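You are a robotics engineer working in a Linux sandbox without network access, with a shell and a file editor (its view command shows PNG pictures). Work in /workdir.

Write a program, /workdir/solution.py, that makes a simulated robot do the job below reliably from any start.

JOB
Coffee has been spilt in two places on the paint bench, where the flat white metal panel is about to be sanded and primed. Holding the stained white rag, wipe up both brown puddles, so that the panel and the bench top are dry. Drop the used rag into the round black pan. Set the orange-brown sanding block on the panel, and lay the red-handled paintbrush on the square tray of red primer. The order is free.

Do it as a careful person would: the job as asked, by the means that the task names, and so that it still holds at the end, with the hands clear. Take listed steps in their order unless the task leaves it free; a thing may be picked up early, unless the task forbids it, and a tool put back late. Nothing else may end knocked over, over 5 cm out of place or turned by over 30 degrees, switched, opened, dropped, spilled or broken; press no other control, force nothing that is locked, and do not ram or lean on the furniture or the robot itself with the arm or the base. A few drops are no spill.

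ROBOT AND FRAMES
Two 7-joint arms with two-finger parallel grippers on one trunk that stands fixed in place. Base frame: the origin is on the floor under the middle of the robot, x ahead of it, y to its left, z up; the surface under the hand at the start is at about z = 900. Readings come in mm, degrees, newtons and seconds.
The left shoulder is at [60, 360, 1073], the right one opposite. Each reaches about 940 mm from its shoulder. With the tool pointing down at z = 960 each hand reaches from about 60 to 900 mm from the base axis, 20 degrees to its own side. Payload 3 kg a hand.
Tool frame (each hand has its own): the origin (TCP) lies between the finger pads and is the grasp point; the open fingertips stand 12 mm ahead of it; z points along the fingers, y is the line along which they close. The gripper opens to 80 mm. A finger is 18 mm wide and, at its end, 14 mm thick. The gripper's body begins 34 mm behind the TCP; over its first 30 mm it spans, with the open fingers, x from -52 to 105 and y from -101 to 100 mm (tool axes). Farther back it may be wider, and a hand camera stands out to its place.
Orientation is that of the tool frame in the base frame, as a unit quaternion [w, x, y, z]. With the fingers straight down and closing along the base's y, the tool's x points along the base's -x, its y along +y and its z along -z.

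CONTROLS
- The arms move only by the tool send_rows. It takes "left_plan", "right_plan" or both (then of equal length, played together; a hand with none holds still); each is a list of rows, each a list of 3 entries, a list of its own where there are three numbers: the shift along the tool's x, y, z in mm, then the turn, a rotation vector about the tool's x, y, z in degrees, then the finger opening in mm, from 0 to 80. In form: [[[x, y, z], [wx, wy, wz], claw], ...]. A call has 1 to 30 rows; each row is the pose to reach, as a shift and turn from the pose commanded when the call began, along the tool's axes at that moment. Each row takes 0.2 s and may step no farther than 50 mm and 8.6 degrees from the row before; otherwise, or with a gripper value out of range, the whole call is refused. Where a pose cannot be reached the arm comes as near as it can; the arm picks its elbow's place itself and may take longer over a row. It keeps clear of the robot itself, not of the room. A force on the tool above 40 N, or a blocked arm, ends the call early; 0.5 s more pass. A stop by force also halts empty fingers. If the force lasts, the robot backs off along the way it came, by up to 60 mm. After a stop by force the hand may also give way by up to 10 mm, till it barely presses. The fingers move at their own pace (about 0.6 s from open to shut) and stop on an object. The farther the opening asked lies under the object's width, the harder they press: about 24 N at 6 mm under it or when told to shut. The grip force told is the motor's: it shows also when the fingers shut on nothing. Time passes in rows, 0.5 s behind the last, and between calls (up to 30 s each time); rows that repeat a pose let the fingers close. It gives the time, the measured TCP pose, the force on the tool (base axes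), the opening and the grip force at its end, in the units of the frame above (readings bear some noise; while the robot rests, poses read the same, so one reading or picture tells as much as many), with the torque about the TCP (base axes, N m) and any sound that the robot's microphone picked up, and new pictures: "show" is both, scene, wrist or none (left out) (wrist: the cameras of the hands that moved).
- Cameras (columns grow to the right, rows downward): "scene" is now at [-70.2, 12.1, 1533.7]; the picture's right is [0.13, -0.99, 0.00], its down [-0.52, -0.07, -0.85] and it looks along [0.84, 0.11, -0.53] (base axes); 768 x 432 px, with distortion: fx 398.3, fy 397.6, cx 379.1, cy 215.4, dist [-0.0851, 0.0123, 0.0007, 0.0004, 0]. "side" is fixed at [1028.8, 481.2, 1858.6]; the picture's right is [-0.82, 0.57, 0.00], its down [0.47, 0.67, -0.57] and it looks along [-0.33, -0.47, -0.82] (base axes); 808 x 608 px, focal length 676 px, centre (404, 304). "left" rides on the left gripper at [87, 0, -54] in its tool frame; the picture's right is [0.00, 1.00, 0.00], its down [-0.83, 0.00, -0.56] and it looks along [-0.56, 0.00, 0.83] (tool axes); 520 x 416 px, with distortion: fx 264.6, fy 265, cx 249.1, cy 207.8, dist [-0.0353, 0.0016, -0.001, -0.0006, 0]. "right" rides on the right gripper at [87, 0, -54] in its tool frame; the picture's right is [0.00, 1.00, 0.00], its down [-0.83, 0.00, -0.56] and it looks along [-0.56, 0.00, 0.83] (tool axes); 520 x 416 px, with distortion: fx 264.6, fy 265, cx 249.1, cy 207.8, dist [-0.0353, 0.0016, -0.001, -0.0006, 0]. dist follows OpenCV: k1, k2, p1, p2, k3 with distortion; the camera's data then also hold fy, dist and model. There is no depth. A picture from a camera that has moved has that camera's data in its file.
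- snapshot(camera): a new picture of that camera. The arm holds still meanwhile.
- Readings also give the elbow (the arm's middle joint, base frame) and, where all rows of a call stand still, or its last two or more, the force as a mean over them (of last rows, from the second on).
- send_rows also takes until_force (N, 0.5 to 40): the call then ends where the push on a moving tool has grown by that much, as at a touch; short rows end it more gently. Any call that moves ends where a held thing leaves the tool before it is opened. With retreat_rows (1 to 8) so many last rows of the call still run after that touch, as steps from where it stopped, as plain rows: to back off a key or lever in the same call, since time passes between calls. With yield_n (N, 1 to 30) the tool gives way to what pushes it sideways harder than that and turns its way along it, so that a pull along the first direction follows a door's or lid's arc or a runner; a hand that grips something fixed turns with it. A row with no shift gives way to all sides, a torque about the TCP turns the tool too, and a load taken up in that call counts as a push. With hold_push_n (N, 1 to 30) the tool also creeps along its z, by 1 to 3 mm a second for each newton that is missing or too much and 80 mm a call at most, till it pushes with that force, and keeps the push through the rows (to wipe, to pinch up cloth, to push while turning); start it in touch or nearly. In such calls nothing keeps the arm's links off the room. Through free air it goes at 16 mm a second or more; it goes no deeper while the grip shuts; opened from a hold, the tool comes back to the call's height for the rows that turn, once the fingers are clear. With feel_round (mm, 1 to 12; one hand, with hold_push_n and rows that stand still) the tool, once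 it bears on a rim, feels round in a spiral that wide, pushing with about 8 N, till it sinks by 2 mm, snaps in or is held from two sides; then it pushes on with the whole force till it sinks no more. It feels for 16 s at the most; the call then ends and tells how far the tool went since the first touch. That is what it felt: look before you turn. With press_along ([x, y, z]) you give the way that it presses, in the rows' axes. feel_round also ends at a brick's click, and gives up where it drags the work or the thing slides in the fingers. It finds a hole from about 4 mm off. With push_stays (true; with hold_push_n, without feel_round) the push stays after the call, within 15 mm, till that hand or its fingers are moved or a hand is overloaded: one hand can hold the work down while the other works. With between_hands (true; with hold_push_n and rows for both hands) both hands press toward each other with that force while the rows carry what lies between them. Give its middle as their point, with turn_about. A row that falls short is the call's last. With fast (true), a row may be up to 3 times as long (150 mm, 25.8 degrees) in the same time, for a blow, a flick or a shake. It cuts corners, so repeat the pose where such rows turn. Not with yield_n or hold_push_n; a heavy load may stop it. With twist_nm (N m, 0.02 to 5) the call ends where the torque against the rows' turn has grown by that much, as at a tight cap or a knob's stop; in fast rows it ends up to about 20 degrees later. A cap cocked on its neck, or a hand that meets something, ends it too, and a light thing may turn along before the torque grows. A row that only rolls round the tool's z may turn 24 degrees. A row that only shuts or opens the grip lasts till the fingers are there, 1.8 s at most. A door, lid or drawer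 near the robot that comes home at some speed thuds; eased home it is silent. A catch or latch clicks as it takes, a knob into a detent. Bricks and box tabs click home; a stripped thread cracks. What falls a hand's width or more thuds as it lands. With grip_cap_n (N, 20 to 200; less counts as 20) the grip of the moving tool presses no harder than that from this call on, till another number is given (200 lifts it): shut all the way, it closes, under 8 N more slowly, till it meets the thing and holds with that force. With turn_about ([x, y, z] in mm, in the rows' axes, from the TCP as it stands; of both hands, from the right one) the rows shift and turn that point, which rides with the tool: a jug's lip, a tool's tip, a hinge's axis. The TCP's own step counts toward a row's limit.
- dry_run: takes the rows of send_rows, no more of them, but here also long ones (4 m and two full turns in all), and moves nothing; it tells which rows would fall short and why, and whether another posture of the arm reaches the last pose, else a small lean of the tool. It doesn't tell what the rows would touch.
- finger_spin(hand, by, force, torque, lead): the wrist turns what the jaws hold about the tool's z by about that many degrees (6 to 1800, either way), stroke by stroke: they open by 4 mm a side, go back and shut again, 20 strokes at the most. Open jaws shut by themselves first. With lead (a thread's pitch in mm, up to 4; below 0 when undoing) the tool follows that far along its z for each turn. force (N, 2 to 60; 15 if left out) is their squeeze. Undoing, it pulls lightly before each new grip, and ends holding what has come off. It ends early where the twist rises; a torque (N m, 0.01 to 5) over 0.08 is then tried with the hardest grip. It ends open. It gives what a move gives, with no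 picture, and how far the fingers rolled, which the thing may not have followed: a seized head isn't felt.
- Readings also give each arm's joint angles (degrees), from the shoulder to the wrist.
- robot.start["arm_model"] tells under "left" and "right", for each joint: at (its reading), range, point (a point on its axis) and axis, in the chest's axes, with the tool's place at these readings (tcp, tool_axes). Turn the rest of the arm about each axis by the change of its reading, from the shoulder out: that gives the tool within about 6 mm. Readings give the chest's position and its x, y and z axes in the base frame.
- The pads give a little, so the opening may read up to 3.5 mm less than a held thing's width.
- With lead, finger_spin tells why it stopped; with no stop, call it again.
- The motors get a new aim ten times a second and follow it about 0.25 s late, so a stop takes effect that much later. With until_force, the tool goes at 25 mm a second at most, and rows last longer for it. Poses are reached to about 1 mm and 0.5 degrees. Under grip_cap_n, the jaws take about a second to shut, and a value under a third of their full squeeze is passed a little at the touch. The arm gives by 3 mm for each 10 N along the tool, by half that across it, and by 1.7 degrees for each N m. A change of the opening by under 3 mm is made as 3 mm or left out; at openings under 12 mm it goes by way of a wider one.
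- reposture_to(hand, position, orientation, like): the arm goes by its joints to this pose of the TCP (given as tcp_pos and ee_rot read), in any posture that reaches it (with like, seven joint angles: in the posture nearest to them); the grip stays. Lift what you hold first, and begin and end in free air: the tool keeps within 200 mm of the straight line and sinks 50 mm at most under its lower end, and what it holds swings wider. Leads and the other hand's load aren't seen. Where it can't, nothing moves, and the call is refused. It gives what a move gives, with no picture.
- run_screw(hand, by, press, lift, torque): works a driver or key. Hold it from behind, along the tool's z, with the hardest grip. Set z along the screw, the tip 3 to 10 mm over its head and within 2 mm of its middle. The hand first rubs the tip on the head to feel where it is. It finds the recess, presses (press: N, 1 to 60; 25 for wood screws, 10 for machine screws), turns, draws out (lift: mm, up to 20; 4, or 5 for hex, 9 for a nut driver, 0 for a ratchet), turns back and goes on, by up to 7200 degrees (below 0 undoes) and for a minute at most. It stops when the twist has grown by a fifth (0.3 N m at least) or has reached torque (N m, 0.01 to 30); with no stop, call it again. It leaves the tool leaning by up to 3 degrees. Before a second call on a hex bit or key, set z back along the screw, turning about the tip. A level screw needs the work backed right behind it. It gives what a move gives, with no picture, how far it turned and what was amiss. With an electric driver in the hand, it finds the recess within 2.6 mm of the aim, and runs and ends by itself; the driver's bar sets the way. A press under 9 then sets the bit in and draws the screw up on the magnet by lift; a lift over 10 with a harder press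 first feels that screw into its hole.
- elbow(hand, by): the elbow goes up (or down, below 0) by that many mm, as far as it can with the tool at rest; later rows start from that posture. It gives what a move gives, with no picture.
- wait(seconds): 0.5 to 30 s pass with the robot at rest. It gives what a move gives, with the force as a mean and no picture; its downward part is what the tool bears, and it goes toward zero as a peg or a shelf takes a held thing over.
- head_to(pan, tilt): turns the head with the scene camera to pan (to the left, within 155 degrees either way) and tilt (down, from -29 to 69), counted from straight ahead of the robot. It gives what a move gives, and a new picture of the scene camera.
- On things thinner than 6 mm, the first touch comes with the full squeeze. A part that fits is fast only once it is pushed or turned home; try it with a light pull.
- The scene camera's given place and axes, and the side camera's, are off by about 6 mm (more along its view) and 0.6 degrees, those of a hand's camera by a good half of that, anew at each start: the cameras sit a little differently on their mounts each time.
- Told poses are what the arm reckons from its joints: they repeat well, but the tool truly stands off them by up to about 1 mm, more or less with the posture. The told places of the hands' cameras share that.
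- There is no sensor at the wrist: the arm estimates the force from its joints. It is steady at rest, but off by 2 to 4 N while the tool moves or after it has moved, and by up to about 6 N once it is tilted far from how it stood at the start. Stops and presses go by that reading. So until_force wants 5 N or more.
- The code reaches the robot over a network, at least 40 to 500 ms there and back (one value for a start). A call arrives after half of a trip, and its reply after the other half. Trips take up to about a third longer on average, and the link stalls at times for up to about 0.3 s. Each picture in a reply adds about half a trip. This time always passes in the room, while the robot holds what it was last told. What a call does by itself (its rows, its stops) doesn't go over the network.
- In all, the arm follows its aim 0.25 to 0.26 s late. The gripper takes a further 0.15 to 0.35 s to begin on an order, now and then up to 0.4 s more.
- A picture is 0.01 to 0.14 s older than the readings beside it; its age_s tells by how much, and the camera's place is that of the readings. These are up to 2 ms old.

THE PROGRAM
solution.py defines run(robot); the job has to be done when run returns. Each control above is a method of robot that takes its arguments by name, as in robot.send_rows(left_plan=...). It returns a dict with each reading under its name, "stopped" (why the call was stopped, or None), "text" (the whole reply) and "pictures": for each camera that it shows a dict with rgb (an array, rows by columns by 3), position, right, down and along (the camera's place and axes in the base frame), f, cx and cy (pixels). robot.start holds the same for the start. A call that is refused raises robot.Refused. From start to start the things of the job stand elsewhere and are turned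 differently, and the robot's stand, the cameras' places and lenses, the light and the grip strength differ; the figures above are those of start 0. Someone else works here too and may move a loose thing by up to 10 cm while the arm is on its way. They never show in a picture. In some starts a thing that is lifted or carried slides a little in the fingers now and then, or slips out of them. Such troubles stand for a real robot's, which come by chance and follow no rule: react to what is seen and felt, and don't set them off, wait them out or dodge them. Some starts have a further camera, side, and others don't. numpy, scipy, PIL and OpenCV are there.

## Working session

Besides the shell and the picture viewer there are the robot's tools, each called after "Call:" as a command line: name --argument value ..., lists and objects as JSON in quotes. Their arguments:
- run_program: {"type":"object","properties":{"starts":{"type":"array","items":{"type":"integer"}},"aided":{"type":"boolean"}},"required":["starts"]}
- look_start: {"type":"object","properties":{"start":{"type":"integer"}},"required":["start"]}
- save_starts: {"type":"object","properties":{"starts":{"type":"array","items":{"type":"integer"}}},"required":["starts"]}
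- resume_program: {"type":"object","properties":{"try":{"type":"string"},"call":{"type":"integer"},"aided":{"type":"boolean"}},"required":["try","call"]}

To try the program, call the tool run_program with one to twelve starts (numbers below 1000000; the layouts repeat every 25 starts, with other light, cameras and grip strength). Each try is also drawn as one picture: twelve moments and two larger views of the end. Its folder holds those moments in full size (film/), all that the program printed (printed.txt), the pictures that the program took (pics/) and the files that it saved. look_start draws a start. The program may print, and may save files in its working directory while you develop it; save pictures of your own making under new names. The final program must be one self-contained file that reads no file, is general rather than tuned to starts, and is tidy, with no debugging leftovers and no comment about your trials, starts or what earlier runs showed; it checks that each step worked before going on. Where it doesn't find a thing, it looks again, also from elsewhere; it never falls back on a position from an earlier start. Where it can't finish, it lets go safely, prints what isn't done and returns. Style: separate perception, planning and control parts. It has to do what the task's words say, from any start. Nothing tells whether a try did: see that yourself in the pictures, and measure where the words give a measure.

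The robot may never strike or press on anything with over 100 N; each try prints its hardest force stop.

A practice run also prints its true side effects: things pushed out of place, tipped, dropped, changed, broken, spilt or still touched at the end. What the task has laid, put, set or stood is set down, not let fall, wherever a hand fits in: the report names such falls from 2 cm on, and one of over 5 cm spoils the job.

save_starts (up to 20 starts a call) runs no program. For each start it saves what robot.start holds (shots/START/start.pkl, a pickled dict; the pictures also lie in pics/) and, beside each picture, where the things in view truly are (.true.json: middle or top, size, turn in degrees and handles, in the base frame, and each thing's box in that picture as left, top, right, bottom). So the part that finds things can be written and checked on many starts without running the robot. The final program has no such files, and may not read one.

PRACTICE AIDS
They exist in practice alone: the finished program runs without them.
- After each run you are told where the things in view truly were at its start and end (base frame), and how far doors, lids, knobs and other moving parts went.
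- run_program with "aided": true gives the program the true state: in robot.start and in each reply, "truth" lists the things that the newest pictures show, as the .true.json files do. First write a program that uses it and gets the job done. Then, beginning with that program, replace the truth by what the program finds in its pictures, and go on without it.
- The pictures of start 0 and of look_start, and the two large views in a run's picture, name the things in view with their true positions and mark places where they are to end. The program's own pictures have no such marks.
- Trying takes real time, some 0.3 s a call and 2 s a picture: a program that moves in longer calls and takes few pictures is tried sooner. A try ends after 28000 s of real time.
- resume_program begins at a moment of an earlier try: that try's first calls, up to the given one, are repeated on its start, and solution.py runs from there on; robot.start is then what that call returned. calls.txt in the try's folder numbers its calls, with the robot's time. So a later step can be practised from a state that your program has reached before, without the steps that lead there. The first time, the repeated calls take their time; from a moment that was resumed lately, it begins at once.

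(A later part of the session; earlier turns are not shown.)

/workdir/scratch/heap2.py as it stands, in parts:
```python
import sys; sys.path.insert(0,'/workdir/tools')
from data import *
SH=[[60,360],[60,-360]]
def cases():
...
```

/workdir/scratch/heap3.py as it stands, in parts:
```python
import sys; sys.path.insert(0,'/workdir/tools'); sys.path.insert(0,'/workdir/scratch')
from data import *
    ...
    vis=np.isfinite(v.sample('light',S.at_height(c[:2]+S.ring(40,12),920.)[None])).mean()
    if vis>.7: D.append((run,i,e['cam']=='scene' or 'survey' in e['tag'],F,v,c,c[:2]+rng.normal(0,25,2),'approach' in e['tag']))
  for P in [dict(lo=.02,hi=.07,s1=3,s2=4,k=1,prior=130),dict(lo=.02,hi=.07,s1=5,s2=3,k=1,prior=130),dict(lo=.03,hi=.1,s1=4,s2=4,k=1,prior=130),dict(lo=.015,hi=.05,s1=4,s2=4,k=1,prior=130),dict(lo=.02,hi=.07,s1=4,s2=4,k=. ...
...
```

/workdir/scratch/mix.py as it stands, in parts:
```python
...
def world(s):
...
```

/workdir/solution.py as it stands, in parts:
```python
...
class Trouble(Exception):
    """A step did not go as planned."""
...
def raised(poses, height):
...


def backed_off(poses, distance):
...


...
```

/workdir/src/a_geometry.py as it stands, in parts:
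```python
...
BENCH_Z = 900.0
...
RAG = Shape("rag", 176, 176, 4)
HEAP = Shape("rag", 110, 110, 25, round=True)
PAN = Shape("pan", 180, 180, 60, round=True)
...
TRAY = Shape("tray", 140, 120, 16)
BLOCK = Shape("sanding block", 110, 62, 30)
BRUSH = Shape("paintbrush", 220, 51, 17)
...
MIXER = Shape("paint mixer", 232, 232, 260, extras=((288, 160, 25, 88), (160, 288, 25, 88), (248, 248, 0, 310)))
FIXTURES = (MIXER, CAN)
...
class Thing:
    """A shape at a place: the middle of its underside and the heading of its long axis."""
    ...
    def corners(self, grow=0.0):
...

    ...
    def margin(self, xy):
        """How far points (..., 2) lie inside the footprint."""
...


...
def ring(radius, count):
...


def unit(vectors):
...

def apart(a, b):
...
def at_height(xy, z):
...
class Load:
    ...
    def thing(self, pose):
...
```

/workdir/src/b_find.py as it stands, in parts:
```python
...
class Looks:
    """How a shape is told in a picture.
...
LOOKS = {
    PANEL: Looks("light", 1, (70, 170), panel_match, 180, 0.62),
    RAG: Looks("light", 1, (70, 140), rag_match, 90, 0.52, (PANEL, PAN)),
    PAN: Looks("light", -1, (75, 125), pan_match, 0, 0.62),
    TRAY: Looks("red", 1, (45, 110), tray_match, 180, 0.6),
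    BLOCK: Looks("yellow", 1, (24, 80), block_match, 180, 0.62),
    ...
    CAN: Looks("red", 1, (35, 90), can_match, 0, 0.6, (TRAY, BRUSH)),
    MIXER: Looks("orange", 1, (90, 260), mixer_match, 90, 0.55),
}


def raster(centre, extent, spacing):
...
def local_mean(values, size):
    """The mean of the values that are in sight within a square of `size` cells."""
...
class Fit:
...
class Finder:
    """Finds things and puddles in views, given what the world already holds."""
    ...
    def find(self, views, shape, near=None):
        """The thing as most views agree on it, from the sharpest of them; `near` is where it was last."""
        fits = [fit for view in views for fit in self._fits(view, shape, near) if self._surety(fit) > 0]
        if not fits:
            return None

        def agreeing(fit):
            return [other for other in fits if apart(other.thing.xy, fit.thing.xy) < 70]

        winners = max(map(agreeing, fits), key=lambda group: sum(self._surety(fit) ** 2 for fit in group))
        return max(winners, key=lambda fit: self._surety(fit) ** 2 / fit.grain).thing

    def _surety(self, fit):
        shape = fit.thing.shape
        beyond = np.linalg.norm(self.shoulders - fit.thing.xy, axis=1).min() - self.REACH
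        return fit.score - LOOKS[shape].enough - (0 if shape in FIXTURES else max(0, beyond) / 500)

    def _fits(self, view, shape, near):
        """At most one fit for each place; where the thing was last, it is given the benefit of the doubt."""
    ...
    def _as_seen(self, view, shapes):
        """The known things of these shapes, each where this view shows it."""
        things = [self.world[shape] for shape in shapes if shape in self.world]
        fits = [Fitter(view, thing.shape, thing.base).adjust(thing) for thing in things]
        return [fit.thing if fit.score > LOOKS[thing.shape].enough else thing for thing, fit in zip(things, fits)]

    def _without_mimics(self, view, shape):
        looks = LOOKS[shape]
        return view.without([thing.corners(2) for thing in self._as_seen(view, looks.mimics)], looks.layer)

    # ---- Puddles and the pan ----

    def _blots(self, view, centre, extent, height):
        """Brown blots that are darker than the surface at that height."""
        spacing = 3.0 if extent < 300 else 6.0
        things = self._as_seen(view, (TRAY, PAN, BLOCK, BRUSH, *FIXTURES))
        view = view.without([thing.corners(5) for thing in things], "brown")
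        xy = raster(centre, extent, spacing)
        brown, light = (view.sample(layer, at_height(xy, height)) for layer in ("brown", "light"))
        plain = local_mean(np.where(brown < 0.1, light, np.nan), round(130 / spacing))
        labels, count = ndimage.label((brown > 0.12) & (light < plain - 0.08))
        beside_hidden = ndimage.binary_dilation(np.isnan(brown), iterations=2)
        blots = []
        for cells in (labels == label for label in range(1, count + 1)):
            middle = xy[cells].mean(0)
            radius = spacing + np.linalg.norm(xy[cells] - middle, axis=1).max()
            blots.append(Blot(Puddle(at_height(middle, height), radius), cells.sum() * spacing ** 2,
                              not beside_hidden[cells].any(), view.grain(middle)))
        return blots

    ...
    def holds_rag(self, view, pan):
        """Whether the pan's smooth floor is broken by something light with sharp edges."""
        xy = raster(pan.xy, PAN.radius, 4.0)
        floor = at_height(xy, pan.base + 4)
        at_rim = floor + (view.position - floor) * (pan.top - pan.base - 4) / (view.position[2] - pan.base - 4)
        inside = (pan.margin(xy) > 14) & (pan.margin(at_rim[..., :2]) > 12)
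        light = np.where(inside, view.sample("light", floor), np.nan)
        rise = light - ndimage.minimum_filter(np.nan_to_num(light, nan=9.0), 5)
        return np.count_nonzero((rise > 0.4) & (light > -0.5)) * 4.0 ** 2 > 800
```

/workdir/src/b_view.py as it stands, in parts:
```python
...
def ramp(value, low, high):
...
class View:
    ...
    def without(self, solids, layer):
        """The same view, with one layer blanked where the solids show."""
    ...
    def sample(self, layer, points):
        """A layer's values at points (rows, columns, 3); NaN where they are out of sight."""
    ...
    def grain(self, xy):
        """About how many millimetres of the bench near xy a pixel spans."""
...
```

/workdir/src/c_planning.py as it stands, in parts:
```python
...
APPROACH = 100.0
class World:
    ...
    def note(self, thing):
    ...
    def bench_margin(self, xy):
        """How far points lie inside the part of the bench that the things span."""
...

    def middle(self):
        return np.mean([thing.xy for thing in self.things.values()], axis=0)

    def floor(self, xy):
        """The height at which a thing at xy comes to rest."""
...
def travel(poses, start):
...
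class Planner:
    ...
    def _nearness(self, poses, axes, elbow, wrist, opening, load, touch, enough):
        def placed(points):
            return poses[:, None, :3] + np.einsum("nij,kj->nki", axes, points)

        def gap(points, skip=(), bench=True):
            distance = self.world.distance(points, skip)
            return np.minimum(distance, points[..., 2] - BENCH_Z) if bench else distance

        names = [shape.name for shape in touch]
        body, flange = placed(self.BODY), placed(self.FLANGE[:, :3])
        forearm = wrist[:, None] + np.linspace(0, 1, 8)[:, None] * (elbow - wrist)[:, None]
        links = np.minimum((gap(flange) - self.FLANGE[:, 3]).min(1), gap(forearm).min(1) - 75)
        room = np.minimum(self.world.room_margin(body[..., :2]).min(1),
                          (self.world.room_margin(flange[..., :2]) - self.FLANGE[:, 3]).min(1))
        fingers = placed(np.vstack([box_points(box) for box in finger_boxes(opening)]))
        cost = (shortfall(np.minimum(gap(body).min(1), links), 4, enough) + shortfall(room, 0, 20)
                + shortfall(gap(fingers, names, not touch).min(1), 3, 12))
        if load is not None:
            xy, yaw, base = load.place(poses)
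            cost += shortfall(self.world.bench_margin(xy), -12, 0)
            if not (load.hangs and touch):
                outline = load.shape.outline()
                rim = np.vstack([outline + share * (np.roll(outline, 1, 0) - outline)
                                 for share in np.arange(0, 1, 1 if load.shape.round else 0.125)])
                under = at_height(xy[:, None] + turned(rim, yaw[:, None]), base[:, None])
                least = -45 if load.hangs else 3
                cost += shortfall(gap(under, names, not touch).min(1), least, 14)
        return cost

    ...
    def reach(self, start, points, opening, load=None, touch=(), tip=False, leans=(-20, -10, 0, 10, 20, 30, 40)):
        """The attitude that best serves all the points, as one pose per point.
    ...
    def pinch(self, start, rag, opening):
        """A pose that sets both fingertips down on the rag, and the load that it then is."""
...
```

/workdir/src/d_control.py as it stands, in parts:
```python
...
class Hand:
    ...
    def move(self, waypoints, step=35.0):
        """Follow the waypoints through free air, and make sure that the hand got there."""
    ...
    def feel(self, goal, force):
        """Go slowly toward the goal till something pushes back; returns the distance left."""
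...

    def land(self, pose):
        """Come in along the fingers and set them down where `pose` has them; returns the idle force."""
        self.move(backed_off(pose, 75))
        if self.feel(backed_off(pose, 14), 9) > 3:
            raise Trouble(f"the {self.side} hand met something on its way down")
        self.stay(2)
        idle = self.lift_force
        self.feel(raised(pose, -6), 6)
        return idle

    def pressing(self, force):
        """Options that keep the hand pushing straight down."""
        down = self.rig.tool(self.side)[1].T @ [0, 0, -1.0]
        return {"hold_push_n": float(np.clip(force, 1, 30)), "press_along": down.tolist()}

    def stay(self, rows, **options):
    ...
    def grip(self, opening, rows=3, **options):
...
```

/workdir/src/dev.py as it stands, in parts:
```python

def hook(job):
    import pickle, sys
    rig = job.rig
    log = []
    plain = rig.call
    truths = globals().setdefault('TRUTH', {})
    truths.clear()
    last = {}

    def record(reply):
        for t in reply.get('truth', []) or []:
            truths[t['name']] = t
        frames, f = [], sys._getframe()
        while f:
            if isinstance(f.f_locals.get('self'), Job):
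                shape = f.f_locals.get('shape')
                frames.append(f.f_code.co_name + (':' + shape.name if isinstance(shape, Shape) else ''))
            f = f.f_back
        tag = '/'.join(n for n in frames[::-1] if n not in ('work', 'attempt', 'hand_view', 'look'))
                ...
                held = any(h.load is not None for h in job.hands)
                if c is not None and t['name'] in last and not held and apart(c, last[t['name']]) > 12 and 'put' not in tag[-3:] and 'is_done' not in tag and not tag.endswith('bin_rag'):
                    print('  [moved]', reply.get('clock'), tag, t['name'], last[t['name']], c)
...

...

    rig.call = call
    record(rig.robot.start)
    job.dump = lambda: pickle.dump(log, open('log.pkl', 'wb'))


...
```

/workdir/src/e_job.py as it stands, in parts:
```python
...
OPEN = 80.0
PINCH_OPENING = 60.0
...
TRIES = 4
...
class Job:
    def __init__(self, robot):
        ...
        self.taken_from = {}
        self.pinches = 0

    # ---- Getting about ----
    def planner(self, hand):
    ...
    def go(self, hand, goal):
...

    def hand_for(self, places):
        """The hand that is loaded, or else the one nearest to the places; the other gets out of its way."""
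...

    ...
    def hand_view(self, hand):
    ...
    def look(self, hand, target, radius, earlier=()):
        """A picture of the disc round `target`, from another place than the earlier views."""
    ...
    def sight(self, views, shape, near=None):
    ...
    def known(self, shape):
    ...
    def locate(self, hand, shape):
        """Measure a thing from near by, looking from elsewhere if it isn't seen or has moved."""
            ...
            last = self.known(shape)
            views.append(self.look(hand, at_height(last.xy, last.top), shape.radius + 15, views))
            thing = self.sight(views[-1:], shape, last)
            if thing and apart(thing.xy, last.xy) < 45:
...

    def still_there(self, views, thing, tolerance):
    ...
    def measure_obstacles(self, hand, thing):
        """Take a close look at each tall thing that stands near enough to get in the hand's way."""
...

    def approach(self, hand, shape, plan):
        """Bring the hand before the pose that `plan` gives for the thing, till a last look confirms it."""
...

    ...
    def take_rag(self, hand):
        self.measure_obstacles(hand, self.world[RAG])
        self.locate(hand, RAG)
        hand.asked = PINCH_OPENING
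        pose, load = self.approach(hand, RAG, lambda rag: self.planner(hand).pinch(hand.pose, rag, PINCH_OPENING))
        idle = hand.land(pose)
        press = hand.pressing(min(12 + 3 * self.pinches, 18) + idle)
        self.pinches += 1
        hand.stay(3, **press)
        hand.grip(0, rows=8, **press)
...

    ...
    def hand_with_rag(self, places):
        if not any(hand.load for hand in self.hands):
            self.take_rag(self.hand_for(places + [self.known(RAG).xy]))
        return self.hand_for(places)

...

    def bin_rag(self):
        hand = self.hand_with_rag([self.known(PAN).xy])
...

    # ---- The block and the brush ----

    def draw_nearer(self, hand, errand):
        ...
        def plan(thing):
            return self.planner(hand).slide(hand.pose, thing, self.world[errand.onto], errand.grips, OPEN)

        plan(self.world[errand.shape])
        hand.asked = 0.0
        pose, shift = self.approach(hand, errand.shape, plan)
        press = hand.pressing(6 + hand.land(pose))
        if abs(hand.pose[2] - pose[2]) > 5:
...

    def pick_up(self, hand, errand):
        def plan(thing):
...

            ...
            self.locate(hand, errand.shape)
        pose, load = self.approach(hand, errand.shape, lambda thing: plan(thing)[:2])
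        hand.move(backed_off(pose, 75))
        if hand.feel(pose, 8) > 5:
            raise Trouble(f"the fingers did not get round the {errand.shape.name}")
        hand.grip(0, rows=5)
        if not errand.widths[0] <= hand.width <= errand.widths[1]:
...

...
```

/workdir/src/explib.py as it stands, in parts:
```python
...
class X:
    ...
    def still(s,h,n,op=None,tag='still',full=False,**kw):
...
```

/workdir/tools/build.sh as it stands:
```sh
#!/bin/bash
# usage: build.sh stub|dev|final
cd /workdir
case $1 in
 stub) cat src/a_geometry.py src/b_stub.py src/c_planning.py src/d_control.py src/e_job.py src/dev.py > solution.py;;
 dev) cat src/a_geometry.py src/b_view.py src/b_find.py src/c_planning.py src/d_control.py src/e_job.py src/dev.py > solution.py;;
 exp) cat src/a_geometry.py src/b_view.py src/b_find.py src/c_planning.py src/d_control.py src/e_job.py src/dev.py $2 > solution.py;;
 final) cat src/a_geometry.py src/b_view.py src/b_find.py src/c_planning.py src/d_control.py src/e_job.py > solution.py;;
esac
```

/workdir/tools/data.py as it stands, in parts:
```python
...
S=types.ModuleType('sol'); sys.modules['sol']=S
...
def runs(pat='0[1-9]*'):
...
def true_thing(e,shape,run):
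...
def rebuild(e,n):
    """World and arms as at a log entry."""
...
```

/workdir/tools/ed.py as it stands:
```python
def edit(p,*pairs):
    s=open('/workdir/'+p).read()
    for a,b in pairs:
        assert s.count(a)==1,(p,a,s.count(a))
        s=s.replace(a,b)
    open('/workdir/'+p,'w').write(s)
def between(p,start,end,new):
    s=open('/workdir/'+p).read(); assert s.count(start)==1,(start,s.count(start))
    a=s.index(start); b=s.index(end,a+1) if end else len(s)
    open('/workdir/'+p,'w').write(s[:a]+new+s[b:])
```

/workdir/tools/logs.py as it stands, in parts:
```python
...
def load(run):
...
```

```bash
cd /workdir; export OMP_NUM_THREADS=1; PYTHONPATH=tools python - <<'EOF'
from ed import *
edit('src/b_find.py',
('''    MIXER: Looks("orange", 1, (90, 260), mixer_match, 90, 0.55),
}
''','''    MIXER: Looks("orange", 1, (90, 260), mixer_match, 90, 0.55),
}
ENOUGH_FOLDS = 0.27
'''),
('''        fits = [fit for view in views for fit in self._fits(view, shape, near) if self._surety(fit) > 0]
''','''        fits_in = self._heaps if shape is HEAP else self._fits
        fits = [fit for view in views for fit in fits_in(view, shape, near) if self._surety(fit) > 0]
'''),
('''        return fit.score - LOOKS[shape].enough - (0 if shape in FIXTURES else max(0, beyond) / 500)
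''','''        enough = ENOUGH_FOLDS if shape is HEAP else LOOKS[shape].enough
        return fit.score - enough - (0 if shape in FIXTURES else max(0, beyond) / 500)
'''),
('''    # ---- Puddles and the pan ----
''','''    def _without_things(self, view, layer):
        things = self._as_seen(view, (TRAY, PAN, BLOCK, BRUSH, *FIXTURES))
        return view.without([thing.corners(5) for thing in things], layer)

    # ---- The rag, once it has been handled ----

    def _folds(self, view, xy):
        """How densely light, pale edges run in all directions round each cell of a raster of 4 mm."""
        view = self._without_things(view, "light")
        light, brown, red = (view.sample(layer, at_height(xy, BENCH_Z + 20)) for layer in ("light", "brown", "red"))
        light[ndimage.binary_dilation(brown + red > 0.33, iterations=2) | (self.world.bench_margin(xy) < -50)] = np.nan
        down, across = np.nan_to_num(np.gradient(np.where(np.isfinite(light), local_mean(light, 2), np.nan)))
        edges = ramp(np.hypot(across, down), 0.03, 0.1) * ramp(local_mean(light, 7), -0.65, -0.3)
        directed = edges * np.exp(2j * np.arctan2(down, across))
        every, aligned = (np.abs(ndimage.gaussian_filter(a, 4, mode="constant")) for a in (edges, directed))
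        return ndimage.gaussian_filter(every - aligned, 4, mode="constant")

    def _heaps(self, view, shape, near):
        """The rag as a heap, or as a flat square if it has fallen open."""
        xy = raster(near.xy, 220, 4.0) if near else raster(self.world.middle(), 700, 4.0)
        folds = self._folds(view, xy)
        likely = np.exp(-(np.linalg.norm(xy - near.xy, axis=-1) / 130) ** 2 / 2) if near else 1.0
        peak = np.unravel_index(np.argmax(folds * likely), folds.shape)
        if folds[peak] < ENOUGH_FOLDS:
            return []
        weight = np.maximum(folds - 0.6 * folds[peak], 0) * (np.linalg.norm(xy - xy[peak], axis=-1) < 80)
        middle = np.tensordot(weight, xy) / weight.sum()
        if near and apart(middle, near.xy) < 50:
            middle = (2 * middle + near.xy) / 3
        heap = Thing(shape, middle, 0.0, self.world.floor(middle))
        flat = [fit for fit in self._fits(view, RAG, heap) if fit.score > 0.65 and apart(fit.thing.xy, middle) < 50]
        return flat or [Fit(heap, float(folds[peak]), view.grain(middle))]

    def unchanged(self, earlier, later, thing):
        """Whether two views show the same pattern on top of a thing."""
        points = at_height(raster(thing.xy, thing.shape.radius, 3.0), (thing.base + thing.top) / 2)
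        lights = [view.sample("light", points) for view in (earlier, later)]
        seen = np.isfinite(lights).all(0)
        patterns = [(local_mean(light, 5) - local_mean(light, 21))[seen] for light in lights]
        return seen.sum() < 400 or unit(patterns[0]) @ unit(patterns[1]) > 0.35

    # ---- Puddles and the pan ----
'''),
('''        things = self._as_seen(view, (TRAY, PAN, BLOCK, BRUSH, *FIXTURES))
        view = view.without([thing.corners(5) for thing in things], "brown")
''','''        view = self._without_things(view, "brown")
'''),
('''        """Whether the pan's smooth floor is broken by something light with sharp edges."""
''','''        """Whether something light with sharp edges breaks the pan's smooth floor, and not its black rim."""
        rim = [view.sample("light", at_height(pan.xy + ring(PAN.radius + off, 90), pan.top)[None])
               for off in (-9, -5, -1, 3)]
        if np.count_nonzero(np.min(rim, axis=0) > -0.5) > 3:
            return False
'''),
)
EOF
cat > scratch/ev6.py <<'EOF'
import sys; sys.path.insert(0,'/workdir/tools'); sys.path.insert(0,'/workdir/scratch')
from data import *
from heap2 import cases,SH
np.set_printoptions(precision=2,suppress=True,linewidth=200)
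rng=np.random.default_rng(0); R=[]; rim=[]
def rimcount(v,pan):
    r=[v.sample("light", S.at_height(pan.xy + S.ring(S.PAN.radius + off, 90), pan.top)[None]) for off in (-9, -5, -1, 3)]
    m=np.min(r,axis=0); return (m>-0.5).sum(),(m>-0.7).sum(),np.isfinite(m).sum()
for run,i,e,c in cases():
    if e['cam']=='scene' or 'survey' in e['tag']: continue
    W,_=rebuild(e,0); F=S.Finder(W,SH); v=view(e)
    th=F.find([v],S.HEAP,S.Thing(S.HEAP,c[:2]+rng.normal(0,20,2)))
    R.append((np.nan if th is None else S.apart(th.xy,c[:2]),th is not None and th.shape is S.RAG,'approach' in e['tag']))
    if W[S.PAN].margin(c[:2])>-25: print('draped',run[-2:],i,rimcount(v,F._as_seen(v,[S.PAN])[0]),F.holds_rag(v,F._as_seen(v,[S.PAN])[0]))
R=np.array(R,float)
for a in(0,1): m=R[:,2]==a; print('approach' if a else 'near',m.sum(),'missed',np.isnan(R[m,0]).sum(),'as flat',R[m,1].sum(),np.nanpercentile(R[m,0],[50,80,95,100]))
out=[];flat=[]
for run in runs('01[012]*'):
    log=load(run)
    for i,e in enumerate(log):
        if e['tag'].startswith('bin_rag') and e['tag'].count('/')==0 and not any(e['loads'].values()):
            W,_=rebuild(e,0); F=S.Finder(W,SH); v=view(e); pan=F._as_seen(v,[S.PAN])[0]; out.append((*rimcount(v,pan),F.holds_rag(v,pan)))
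        if e['tag'].endswith('locate:rag'):
            W,_=rebuild(e,0); F=S.Finder(W,SH); t=true_thing(e,S.RAG,run); th=F.find([view(e)],S.HEAP,S.Thing(S.HEAP,t.xy+rng.normal(0,20,2))); flat.append(th and (th.shape is S.RAG,round(S.apart(th.xy,t.xy))))
print([tuple(map(int,o)) for o in out]); print(flat)
EOF
python scratch/ev6.py
```

```text
draped 51 78 (np.int64(10), np.int64(10), np.int64(90)) False
draped 51 79 (np.int64(10), np.int64(12), np.int64(90)) False
draped 54 77 (np.int64(10), np.int64(12), np.int64(65)) False
draped 54 78 (np.int64(8), np.int64(12), np.int64(90)) False
draped 62 69 (np.int64(14), np.int64(16), np.int64(90)) False
draped 62 70 (np.int64(16), np.int64(26), np.int64(90)) False
near 93 missed 3 as flat 0.0 [12.33 21.11 45.43 51.87]
approach 24 missed 2 as flat 0.0 [20.72 28.05 39.55 49.65]
[(0, 0, 90, 1), (0, 0, 90, 1), (0, 0, 90, 1), (1, 1, 90, 1), (0, 0, 90, 1), (0, 0, 90, 1), (0, 0, 90, 1), (0, 0, 90, 1), (0, 0, 90, 1), (0, 0, 90, 1), (0, 0, 90, 1), (0, 0, 90, 1), (0, 0, 90, 1), (0, 0, 90, 0), (3, 9, 90, 0), (0, 0, 90, 1), (0, 0, 90, 1), (0, 0, 90, 1), (0, 0, 90, 1)]
[(False, 30), (True, 10), (True, 0), (True, 10), (True, 1), (True, 8), (True, 12), (True, 5), (True, 11), (False, 38), (True, 12), (True, 6), (True, 10), (True, 7), (True, 7), (True, 8), (True, 12), (True, 10)]
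```

```bash
cd /workdir; export OMP_NUM_THREADS=1; PYTHONPATH=tools python - <<'EOF'
from ed import *
between('src/d_control.py','    def land(self','    def pressing','''    def land(self, pose):
        """Set the fingertips down where `pose` has them; returns the force that was read just before."""
        self.stay(2)
        idle = self.lift_force
        self.feel(raised(pose, -6), 6)
        return idle

''')
between('src/e_job.py','    def approach(self','    # ---- The rag','''    def approach(self, hand, shape, plan, gap):
        """Bring the fingers within `gap` of the pose that `plan` gives for the thing, while it lies still."""
        thing = self.world[shape]
        pose, outcome = plan(thing)
        for _ in range(TRIES):
            self.go(hand, backed_off(pose, APPROACH))
            view = self.hand_view(hand)
            thing = self.sight([view], shape, thing) or self.locate(hand, shape)
            pose, outcome = plan(thing)
            if travel(backed_off(pose, APPROACH), hand.pose) < 0.022:
                break
        else:
            raise Trouble(f"the {shape.name} does not stay in place")
        hand.move(backed_off(pose, 75))
        if hand.feel(backed_off(pose, gap), 8) > 4:
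            raise Trouble(f"the fingers met something on their way down to the {shape.name}")
        if not self.finder.unchanged(view, self.hand_view(hand), thing):
            raise Trouble(f"the {shape.name} has been moved")
        return pose, outcome

''')
between('src/e_job.py','    def bin_rag(self','    # ---- The block and','''    def drop_rag(self, hand):
        for _ in range(TRIES):
            pan = self.locate(hand, PAN)
            heights = pan.top + np.array([5, hand.load.height + 50])
            low, high = self.planner(hand).reach(hand.pose, at_height([pan.xy] * 2, heights), 70, hand.load, (PAN,))
            self.go(hand, high)
            if self.still_there([self.hand_view(hand)], pan, 18):
                break
        hand.move(low, step=12.0)
        hand.grip(70, rows=6)
        hand.load = None
        self.world.note(Thing(HEAP, pan.xy))
        hand.move(high, step=20.0)
        hand.asked = OPEN

    def rag_is_binned(self):
        pan = self.known(PAN)
        hand, views = self.hand_for([pan.xy]), []
        for _ in range(2):
            views.append(self.look(hand, at_height(pan.xy, pan.base + 20), PAN.radius + 50, views))
            pan = self.sight(views[-1:], PAN, pan) or pan
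            if self.finder.holds_rag(views[-1], pan):
                return True
        return False

    def bin_rag(self):
        if self.loaded() or not self.rag_is_binned():
            self.drop_rag(self.hand_with_rag([self.known(PAN).xy]))
            if not self.rag_is_binned():
                raise Trouble("the rag is not in the pan")

''')
edit('src/e_job.py',
('''        self.pinches = 0
''','''        self.rag = RAG
        self.pinches = 0
'''),
('''    def hand_for(self, places):''','''    def loaded(self):
        return any(hand.load for hand in self.hands)

    def hand_for(self, places):'''),
('''            views.append(self.look(hand, at_height(last.xy, last.top), shape.radius + 15, views))
''','''            radius = (RAG if shape is HEAP else shape).radius + 15
            views.append(self.look(hand, at_height(last.xy, last.top), radius, views))
'''),
('''        self.measure_obstacles(hand, self.world[RAG])
        self.locate(hand, RAG)
        hand.asked = PINCH_OPENING
        pose, load = self.approach(hand, RAG, lambda rag: self.planner(hand).pinch(hand.pose, rag, PINCH_OPENING))
        idle = hand.land(pose)
        press = hand.pressing(min(12 + 3 * self.pinches, 18) + idle)
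        self.pinches += 1
''','''        def plan(rag):
            return self.planner(hand).pinch(hand.pose, rag, PINCH_OPENING)

        self.measure_obstacles(hand, self.world[self.rag])
        self.locate(hand, self.rag)
        hand.asked = PINCH_OPENING
        pose, load = self.approach(hand, self.rag, plan, gap=14)
        press = hand.pressing(min(12 + 2 * self.pinches, 16) + hand.land(pose))
        self.rag, self.pinches = HEAP, self.pinches + 1
'''),
('''        if not any(hand.load for hand in self.hands):
            self.take_rag(self.hand_for(places + [self.known(RAG).xy]))
''','''        if not self.loaded():
            self.take_rag(self.hand_for(places + [self.known(self.rag).xy]))
'''),
('''        pose, shift = self.approach(hand, errand.shape, plan)
''','''        pose, shift = self.approach(hand, errand.shape, plan, gap=14)
'''),
('''lambda thing: plan(thing)[:2])
        hand.move(backed_off(pose, 75))
        if hand.feel(pose, 8) > 5:
            raise Trouble(f"the fingers did not get round the {errand.shape.name}")
''','''plan, gap=0)
'''),
('''self.world[errand.onto], errand.grips, OPEN)

        hand.asked = OPEN''','''self.world[errand.onto], errand.grips, OPEN)[:2]

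        hand.asked = OPEN'''),
('''        pose, load = self.approach(hand, errand.shape, plan, gap=0)''','''        _, load = self.approach(hand, errand.shape, plan, gap=0)'''),
('''        if not any(hand.load for hand in self.hands):
            places.append(self.known(errand.shape).xy)''','''        if not self.loaded():
            places.append(self.known(errand.shape).xy)'''),
)
edit('src/c_planning.py',
('''    def middle(self):''','''    def bad_to_drop_at(self, xy):
        """Whether a rag that slipped at xy would fall into the pan or on a puddle."""
        places = [(puddle.centre[:2], puddle.radius) for puddle in self.puddles]
        places += [(self[PAN].xy, PAN.radius)] if PAN in self else []
        return sum(np.linalg.norm(xy - centre, axis=-1) < radius + 55 for centre, radius in places)

    def middle(self):'''),
('''            if not (load.hangs and touch):
''','''            if load.hangs and not touch:
                cost += 0.5 * self.world.bad_to_drop_at(xy)
            if not (load.hangs and touch):
'''))
edit('src/dev.py',
('''    rig.call = call
''','''    same = job.finder.unchanged

    def unchanged(earlier, later, thing):
        points = at_height(raster(thing.xy, thing.shape.radius, 3.0), (thing.base + thing.top) / 2)
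        lights = [view.sample("light", points) for view in (earlier, later)]
        seen = np.isfinite(lights).all(0)
        patterns = [(local_mean(light, 5) - local_mean(light, 21))[seen] for light in lights]
        ok = same(earlier, later, thing)
        if not ok:
            print('  [ncc]', thing.shape.name, seen.sum(), round(float(unit(patterns[0]) @ unit(patterns[1])), 2))
        return ok

    job.finder.unchanged = unchanged
    rig.call = call
'''),
("""not held and apart(c, last[t['name']]) > 12 and""","""not held and t['name'] != 'shop rag' and apart(c, last[t['name']]) > 12 and"""),
('''    hook(job)
    try:''','''    hook(job)
    globals().get('meddle', lambda job: None)(job)
    try:'''))
EOF
cat > src/exp7.py <<'EOF'


def meddle(job):
    rng = np.random.default_rng(int(job.rig.robot.start['pictures']['left']['rgb'].sum()))
    budget = {'rag': rng.choice([rng.integers(3, 50), rng.integers(50, 330)]), 'sanding block': rng.integers(3, 26), 'paintbrush': rng.integers(3, 22)}
    print('budget', budget)
    for hand in job.hands:
        def send(poses, hand=hand, plain=hand._send, **options):
            name = hand.load and hand.load.shape.name
            if name in budget and not options:
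                if budget[name] < len(poses):
                    plain(poses[:budget.pop(name) + 1])
                    hand.grip(25 if name == 'rag' else 80, rows=3)
                    print('  [DROP]', name, job.rig.readings['clock'], hand.pose)
                    hand.slipped = True
                    return 'the held thing left the tool'
                budget[name] -= len(poses)
            return plain(poses, **options)
        hand._send = send
EOF
tools/build.sh exp src/exp7.py; python -c "import ast;ast.parse(open('solution.py').read())"
```

```text
(no output)
```

Call:
run_program --starts '[51,52,55,56,60,64]' --aided true

```text
start 51: the program ran to its end; ended at 855 s after 341 calls; force stops 0; side effects: none; picture: runs/015_start51/film.png
truly, at the start (base frame, mm): shop rag middle [970.0, -251.0, 901.0], its own corners [[867.0, -179.0, 901.0], [900.0, -353.0, 901.0], [1070.0, -318.0, 903.0], [1042.0, -150.0, 901.0]], 100% lying open; oil drain pan middle [770.0, -310.0, 930.0], turned 90.0 degrees; sanding block middle [648.0, 377.0, 915.0], turned 42.0 degrees; trailer door patch middle [590.0, -120.0, 906.0], turned -90.0 degrees; paint brush middle [487.0, 281.0, 908.0], turned 83.0 degrees; primer tray middle [710.0, 180.0, 908.0], turned 90.0 degrees; paint mixer lid middle [907.0, 480.0, 1157.0], turned to -0.0 degrees (shut 0.0, open 100.0)
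truly, at the end (base frame, mm): shop rag middle [765.0, -310.0, 924.0], its own corners [[693.0, -306.0, 956.0], [736.0, -292.0, 905.0], [779.0, -331.0, 905.0], [779.0, -286.0, 905.0]], 28% lying open; oil drain pan middle [770.0, -310.0, 930.0], turned 90.0 degrees; sanding block middle [649.0, 382.0, 915.0], turned 42.0 degrees; trailer door patch middle [580.0, -118.0, 906.0], turned -87.0 degrees; paint brush middle [707.0, 185.0, 924.0], turned 90.0 degrees; primer tray middle [710.0, 180.0, 908.0], turned 90.0 degrees
truly, parts that move: paint mixer lid turns from 0 (shut) to 100 (open) degrees: -0 at the start, -0 to -0 on the way, -0 at the end; spray gun trigger turns from 0 (shut) to 22 (open) degrees: -0 at the start, -0 to -0 on the way, -0 at the end; paint mixer timer dial turns from 0 (shut) to 180 (open) degrees: 0 at the start, 0 to 0 on the way, 0 at the end; paint bench disc drawer slides from 0 (shut) to 359 (open) mm: 0 at the start, 0 to 0 on the way, 0 at the end; paint bench buckle drawer slides from 0 (shut) to 359 (open) mm: 0 at the start, 0 to 0 on the way, 0 at the end
budget {'rag': np.int64(14), 'sanding block': np.int64(6), 'paintbrush': np.int64(8)}
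  [DROP] rag 58.9 [ 924.1 -237.8 1052.3  169.8   34.    -6.1]
Setback: the rag is not in the fingers
  [ncc] sanding block 1202 -0.01
Setback: the sanding block has been moved
Setback: the fingers met something on their way down to the paintbrush
  [moved] None put/pick_up/locate:panel paint brush [487. 281. 908.] [510. 230. 908.]
  [ncc] sanding block 1178 -0.01
Setback: the sanding block has been moved
  [ncc] sanding block 1186 -0.0
Setback: the sanding block has been moved
  [ncc] sanding block 1191 -0.04
Setback: the sanding block has been moved
  [ncc] sanding block 1180 -0.05
Setback: the sanding block has been moved
  [ncc] paintbrush 2038 0.24
Setback: the paintbrush has been moved
  [DROP] paintbrush 632.0 [600.1 225.4 951.3 -93.3  -0.2  -0.2]
Setback: the paintbrush is not in the fingers
  [moved] None put/pick_up/locate:tray paint brush [510. 230. 908.] [601. 212. 908.]
  [moved] None put/pick_up/locate:paintbrush paint brush [601. 212. 908.] [557. 180. 908.]
  [ncc] sanding block 1201 0.02
Setback: the sanding block has been moved
  [ncc] sanding block 1199 0.03
Setback: the sanding block has been moved
  [ncc] sanding block 1191 0.01
Setback: the sanding block has been moved
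  [ncc] sanding block 1195 0.02
Setback: the sanding block has been moved
UNDONE ['the sanding block is not on the panel'] 855.3

start 52: the program ran to its end; ended at 668 s after 279 calls; force stops 0; side effects: none; picture: runs/015_start52/film.png
truly, at the start (base frame, mm): shop rag middle [721.0, -369.0, 901.0], its own corners [[698.0, -245.0, 901.0], [599.0, -391.0, 901.0], [743.0, -487.0, 903.0], [843.0, -349.0, 901.0]], 100% lying open; oil drain pan middle [537.0, -269.0, 930.0], turned 45.0 degrees; sanding block middle [952.0, 426.0, 915.0], turned -83.0 degrees; trailer door patch middle [544.0, -7.0, 906.0], turned -135.0 degrees; paint brush middle [713.0, 187.0, 908.0], turned 39.0 degrees; primer tray middle [841.0, 120.0, 908.0], turned 45.0 degrees
truly, at the end (base frame, mm): shop rag middle [545.0, -261.0, 923.0], its own corners [[515.0, -235.0, 916.0], [544.0, -305.0, 906.0], [461.0, -252.0, 905.0], [544.0, -260.0, 905.0]], 26% lying open; oil drain pan middle [537.0, -269.0, 930.0], turned 45.0 degrees; sanding block middle [845.0, 349.0, 915.0], turned -74.0 degrees; trailer door patch middle [546.0, -10.0, 906.0], turned -134.0 degrees; paint brush middle [843.0, 122.0, 923.0], turned 165.0 degrees; primer tray middle [841.0, 120.0, 908.0], turned 45.0 degrees
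truly, parts that move: spray gun trigger turns from 0 (shut) to 22 (open) degrees: -0 at the start, -0 to -0 on the way, -0 at the end; paint mixer timer dial turns from 0 (shut) to 180 (open) degrees: 0 at the start, 0 to 0 on the way, 0 at the end; paint bench disc drawer slides from 0 (shut) to 359 (open) mm: 0 at the start, 0 to 0 on the way, 0 at the end; paint mixer lid turns from 0 (shut) to 100 (open) degrees: -0 at the start, -0 to -0 on the way, -0 at the end; paint bench buckle drawer slides from 0 (shut) to 359 (open) mm: 0 at the start, 0 to 0 on the way, 0 at the end
budget {'rag': np.int64(111), 'sanding block': np.int64(12), 'paintbrush': np.int64(11)}
  [DROP] rag 90.3 [511.9   4.6 932.8 184.7  -0.1  -0.1]
Setback: the rag is not in the fingers
  [moved] None put/pick_up/locate:sanding block sanding block [952. 426. 915.] [845. 349. 915.]
  [ncc] sanding block 1312 0.23
Setback: the sanding block has been moved
Setback: the fingers met something on their way down to the paintbrush
  [moved] None put/pick_up/locate:panel paint brush [713. 187. 908.] [660. 244. 908.]
  [ncc] sanding block 1312 0.22
Setback: the sanding block has been moved
  [ncc] sanding block 1316 0.21
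Setback: the sanding block has been moved
  [ncc] sanding block 1308 0.23
Setback: the sanding block has been moved
  [ncc] sanding block 1317 0.26
Setback: the sanding block has been moved
  [DROP] paintbrush 496.3 [724.2 214.7 950.4 -92.8  -0.9  -4.5]
Setback: the paintbrush is not in the fingers
  [moved] None put/pick_up/locate:tray paint brush [660. 244. 908.] [718. 198. 908.]
  [ncc] sanding block 1315 0.24
Setback: the sanding block has been moved
  [ncc] sanding block 1305 0.23
Setback: the sanding block has been moved
  [ncc] sanding block 1318 0.24
Setback: the sanding block has been moved
  [ncc] sanding block 1311 0.24
Setback: the sanding block has been moved
UNDONE ['the sanding block is not on the panel'] 668.0

start 55: the program ran to its end; ended at 602 s after 290 calls; force stops 0; side effects: none; picture: runs/015_start55/film.png
truly, at the start (base frame, mm): shop rag middle [756.0, -263.0, 901.0], its own corners [[734.0, -139.0, 901.0], [634.0, -285.0, 901.0], [779.0, -381.0, 903.0], [878.0, -243.0, 901.0]], 100% lying open; oil drain pan middle [573.0, -163.0, 930.0], turned 45.0 degrees; sanding block middle [895.0, 375.0, 915.0], turned -116.0 degrees; trailer door patch middle [580.0, 99.0, 906.0], turned -135.0 degrees; paint brush middle [716.0, 397.0, 908.0], turned -143.0 degrees; primer tray middle [877.0, 226.0, 908.0], turned 45.0 degrees
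truly, at the end (base frame, mm): shop rag middle [572.0, -167.0, 920.0], its own corners [[547.0, -180.0, 905.0], [539.0, -178.0, 905.0], [563.0, -198.0, 905.0], [642.0, -146.0, 905.0]], 32% lying open; oil drain pan middle [573.0, -163.0, 930.0], turned 45.0 degrees; sanding block middle [896.0, 375.0, 915.0], turned -116.0 degrees; trailer door patch middle [580.0, 99.0, 906.0], turned -135.0 degrees; paint brush middle [808.0, 282.0, 917.0], turned -173.0 degrees; primer tray middle [877.0, 226.0, 908.0], turned 45.0 degrees
truly, parts that move: spray gun trigger turns from 0 (shut) to 22 (open) degrees: -0 at the start, -0 to -0 on the way, -0 at the end; paint mixer lid turns from 0 (shut) to 100 (open) degrees: -0 at the start, -0 to -0 on the way, -0 at the end; paint bench disc drawer slides from 0 (shut) to 359 (open) mm: 0 at the start, 0 to 0 on the way, 0 at the end; paint bench buckle drawer slides from 0 (shut) to 359 (open) mm: 0 at the start, 0 to 0 on the way, 0 at the end
budget {'rag': np.int64(21), 'sanding block': np.int64(9), 'paintbrush': np.int64(14)}
  [stop] 54.9 stopped in row 3 (right hand): the held thing left the tool; the commanded pose is now the measured one
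Setback: the rag is not in the fingers
  [DROP] rag 96.9 [ 770.6 -258.4 1056.6  179.5    0.3    0.2]
Setback: the rag is not in the fingers
  [ncc] sanding block 1444 0.18
Setback: the sanding block has been moved
  [DROP] paintbrush 329.6 [ 796.1  287.8  996.9 -156.6   13.5    5.8]
Setback: the paintbrush is not in the fingers
  [moved] None put/pick_up/locate:panel paint brush [716. 397. 908.] [808. 279. 918.]
  [ncc] sanding block 1192 0.19
Setback: the sanding block has been moved
  [ncc] sanding block 1178 0.17
Setback: the sanding block has been moved
  [ncc] sanding block 1216 0.18
Setback: the sanding block has been moved
  [ncc] sanding block 1174 0.16
Setback: the sanding block has been moved
Setback: no way to draw the paintbrush nearer
Setback: no way to draw the paintbrush nearer
Setback: no way to draw the paintbrush nearer
Setback: no way to draw the paintbrush nearer
  [ncc] sanding block 1461 0.18
Setback: the sanding block has been moved
  [ncc] sanding block 1477 0.21
Setback: the sanding block has been moved
  [ncc] sanding block 1480 0.18
Setback: the sanding block has been moved
  [ncc] sanding block 1464 0.18
Setback: the sanding block has been moved
Setback: no way to draw the paintbrush nearer
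Setback: no way to draw the paintbrush nearer
Setback: no way to draw the paintbrush nearer
Setback: no way to draw the paintbrush nearer
UNDONE ['the sanding block is not on the panel', 'the paintbrush is not on the tray'] 601.4

start 56: the program ran to its end; ended at 575 s after 209 calls; force stops 0; side effects: none; picture: runs/015_start56/film.png
truly, at the start (base frame, mm): shop rag middle [721.0, -298.0, 901.0], its own corners [[698.0, -175.0, 901.0], [599.0, -320.0, 901.0], [743.0, -416.0, 903.0], [843.0, -278.0, 901.0]], 100% lying open; oil drain pan middle [537.0, -198.0, 930.0], turned 45.0 degrees; sanding block middle [945.0, 386.0, 915.0], turned 115.0 degrees; trailer door patch middle [544.0, 64.0, 906.0], turned -135.0 degrees; paint brush middle [769.0, 407.0, 908.0], turned -139.0 degrees; primer tray middle [841.0, 191.0, 908.0], turned 45.0 degrees
truly, at the end (base frame, mm): shop rag middle [528.0, -198.0, 920.0], its own corners [[498.0, -165.0, 905.0], [523.0, -226.0, 913.0], [578.0, -224.0, 905.0], [518.0, -163.0, 916.0]], 31% lying open; oil drain pan middle [537.0, -198.0, 930.0], turned 45.0 degrees; sanding block middle [541.0, 64.0, 927.0], turned 45.0 degrees; trailer door patch middle [545.0, 64.0, 906.0], turned -135.0 degrees; paint brush middle [844.0, 194.0, 923.0], turned -149.0 degrees; primer tray middle [841.0, 191.0, 908.0], turned 45.0 degrees
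truly, parts that move: spray gun trigger turns from 0 (shut) to 22 (open) degrees: -0 at the start, -0 to -0 on the way, -0 at the end; paint mixer lid turns from 0 (shut) to 100 (open) degrees: -0 at the start, -0 to -0 on the way, -0 at the end; paint mixer timer dial turns from 0 (shut) to 180 (open) degrees: 0 at the start, 0 to 0 on the way, 0 at the end; paint bench disc drawer slides from 0 (shut) to 359 (open) mm: 0 at the start, 0 to 0 on the way, 0 at the end; paint bench buckle drawer slides from 0 (shut) to 359 (open) mm: 0 at the start, 0 to 0 on the way, 0 at the end
budget {'rag': np.int64(173), 'sanding block': np.int64(9), 'paintbrush': np.int64(8)}
  [stop] 61.7 stopped in row 4 (right hand): the held thing left the tool; the commanded pose is now the measured one
Setback: the rag is not in the fingers
  [DROP] rag 152.5 [563.3  78.3 932.6 189.9   0.2   0.1]
Setback: the rag is not in the fingers
  [moved] None put/pick_up/locate:sanding block sanding block [945. 386. 915.] [859. 358. 915.]
  [DROP] sanding block 419.4 [784.1 303.  949.9 -79.3   3.  -12.5]
Setback: the sanding block is not in the fingers
  [moved] None put/pick_up/locate:tray sanding block [859. 358. 915.] [782. 301. 923.]
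  [DROP] paintbrush 463.4 [813.7 424.1 960.3  25.9   0.3   0.1]
Setback: the paintbrush is not in the fingers
  [moved] None put/pick_up/locate:panel paint brush [769. 407. 908.] [759. 396. 908.]
UNDONE [] 574.5

start 60: the program ran to its end; ended at 631 s after 225 calls; force stops 0; side effects: none; picture: runs/015_start60/film.png
truly, at the start (base frame, mm): shop rag middle [970.0, -251.0, 901.0], its own corners [[867.0, -180.0, 901.0], [900.0, -353.0, 901.0], [1070.0, -319.0, 903.0], [1042.0, -151.0, 901.0]], 100% lying open; oil drain pan middle [770.0, -310.0, 930.0], turned 90.0 degrees; sanding block middle [733.0, 458.0, 915.0], turned 146.0 degrees; trailer door patch middle [590.0, -120.0, 906.0], turned -90.0 degrees; paint brush middle [539.0, 391.0, 908.0], turned -58.0 degrees; primer tray middle [710.0, 180.0, 908.0], turned 90.0 degrees
truly, at the end (base frame, mm): shop rag middle [784.0, -313.0, 919.0], its own corners [[742.0, -254.0, 905.0], [742.0, -288.0, 905.0], [824.0, -324.0, 905.0], [836.0, -274.0, 905.0]], 34% lying open; oil drain pan middle [770.0, -310.0, 930.0], turned 90.0 degrees; sanding block middle [590.0, -119.0, 927.0], turned 89.0 degrees; trailer door patch middle [590.0, -120.0, 906.0], turned -90.0 degrees; paint brush middle [710.0, 177.0, 923.0], turned -90.0 degrees; primer tray middle [710.0, 180.0, 908.0], turned 90.0 degrees
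truly, parts that move: spray gun trigger turns from 0 (shut) to 22 (open) degrees: -0 at the start, -0 to -0 on the way, -0 at the end; paint mixer lid turns from 0 (shut) to 100 (open) degrees: -0 at the start, -0 to -0 on the way, -0 at the end; paint mixer timer dial turns from 0 (shut) to 180 (open) degrees: 0 at the start, 0 to 0 on the way, 0 at the end; paint bench disc drawer slides from 0 (shut) to 359 (open) mm: 0 at the start, 0 to 0 on the way, 0 at the end; paint bench buckle drawer slides from 0 (shut) to 359 (open) mm: 0 at the start, 0 to 0 on the way, 0 at the end
budget {'rag': np.int64(227), 'sanding block': np.int64(3), 'paintbrush': np.int64(21)}
  [DROP] rag 134.2 [ 555.6   50.6 1205.6  174.9   26.5   11.7]
Setback: the rag is not in the fingers
  [ncc] sanding block 1610 0.32
Setback: the sanding block has been moved
  [ncc] paintbrush 2023 0.34
Setback: the paintbrush has been moved
  [moved] None put/pick_up/locate:sanding block sanding block [733. 458. 915.] [684. 442. 915.]
  [DROP] sanding block 453.1 [685.5 442.  947.3 -27.7   0.1  -0.2]
Setback: the sanding block is not in the fingers
  [DROP] paintbrush 580.7 [710.3 157.5 960.5 -90.3   0.2  -0.2]
Setback: the paintbrush is not in the fingers
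  [moved] None put/pick_up/locate:tray paint brush [539. 391. 908.] [709. 187. 923.]
UNDONE [] 631.3

start 64: the program ran to its end; ended at 793 s after 296 calls; force stops 0; side effects: none; picture: runs/015_start64/film.png
truly, at the start (base frame, mm): shop rag middle [721.0, -369.0, 901.0], its own corners [[698.0, -245.0, 901.0], [599.0, -391.0, 901.0], [743.0, -487.0, 903.0], [843.0, -349.0, 901.0]], 100% lying open; oil drain pan middle [537.0, -269.0, 930.0], turned 45.0 degrees; sanding block middle [911.0, 240.0, 915.0], turned -78.0 degrees; trailer door patch middle [544.0, -7.0, 906.0], turned -135.0 degrees; paint brush middle [668.0, 158.0, 908.0], turned -65.0 degrees; primer tray middle [841.0, 120.0, 908.0], turned 45.0 degrees
truly, at the end (base frame, mm): shop rag middle [561.0, -261.0, 918.0], its own corners [[589.0, -288.0, 905.0], [513.0, -294.0, 905.0], [593.0, -259.0, 905.0], [566.0, -268.0, 905.0]], 26% lying open; oil drain pan middle [537.0, -269.0, 930.0], turned 45.0 degrees; sanding block middle [543.0, -5.0, 927.0], turned -135.0 degrees; trailer door patch middle [544.0, -7.0, 906.0], turned -135.0 degrees; paint brush middle [844.0, 121.0, 923.0], turned -14.0 degrees; primer tray middle [841.0, 120.0, 908.0], turned 45.0 degrees
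truly, parts that move: spray gun trigger turns from 0 (shut) to 22 (open) degrees: -0 at the start, -0 to -0 on the way, -0 at the end; paint mixer timer dial turns from 0 (shut) to 180 (open) degrees: 0 at the start, 0 to 0 on the way, 0 at the end; paint mixer lid turns from 0 (shut) to 100 (open) degrees: -0 at the start, -0 to -0 on the way, -0 at the end; paint bench disc drawer slides from 0 (shut) to 359 (open) mm: 0 at the start, 0 to 0 on the way, 0 at the end; paint bench buckle drawer slides from 0 (shut) to 359 (open) mm: 0 at the start, 0 to 0 on the way, 0 at the end
budget {'rag': np.int64(43), 'sanding block': np.int64(20), 'paintbrush': np.int64(10)}
  [DROP] rag 78.2 [ 533.6  -45.5 1061.   185.4    2.7    1.7]
Setback: the rag is not in the fingers
  [moved] None put/pick_up/draw_nearer/approach:sanding block sanding block [911. 240. 915.] [980. 265. 915.]
  [ncc] sanding block 1778 -0.05
Setback: the sanding block has been moved
  [DROP] paintbrush 350.1 [720.  127.7 950.  -96.2  -0.3   4.5]
Setback: the paintbrush is not in the fingers
  [moved] None put/pick_up/locate:panel paint brush [668. 158. 908.] [719. 152. 908.]
  [moved] None put/pick_up/locate:sanding block sanding block [980. 265. 915.] [822. 318. 915.]
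  [ncc] sanding block 1224 0.33
Setback: the sanding block has been moved
  [ncc] sanding block 1191 0.35
Setback: the sanding block has been moved
  [ncc] sanding block 1192 0.34
Setback: the sanding block has been moved
  [ncc] sanding block 1204 0.33
Setback: the sanding block has been moved
  [ncc] sanding block 1216 0.32
Setback: the sanding block has been moved
  [ncc] sanding block 1198 0.34
Setback: the sanding block has been moved
  [DROP] sanding block 721.0 [ 604.8   65.3  994.5 -120.8   -0.3   -0.2]
Setback: the sanding block is not in the fingers
  [moved] None put/pick_up/locate:panel sanding block [822. 318. 915.] [592.  67. 927.]
UNDONE [] 792.6
```

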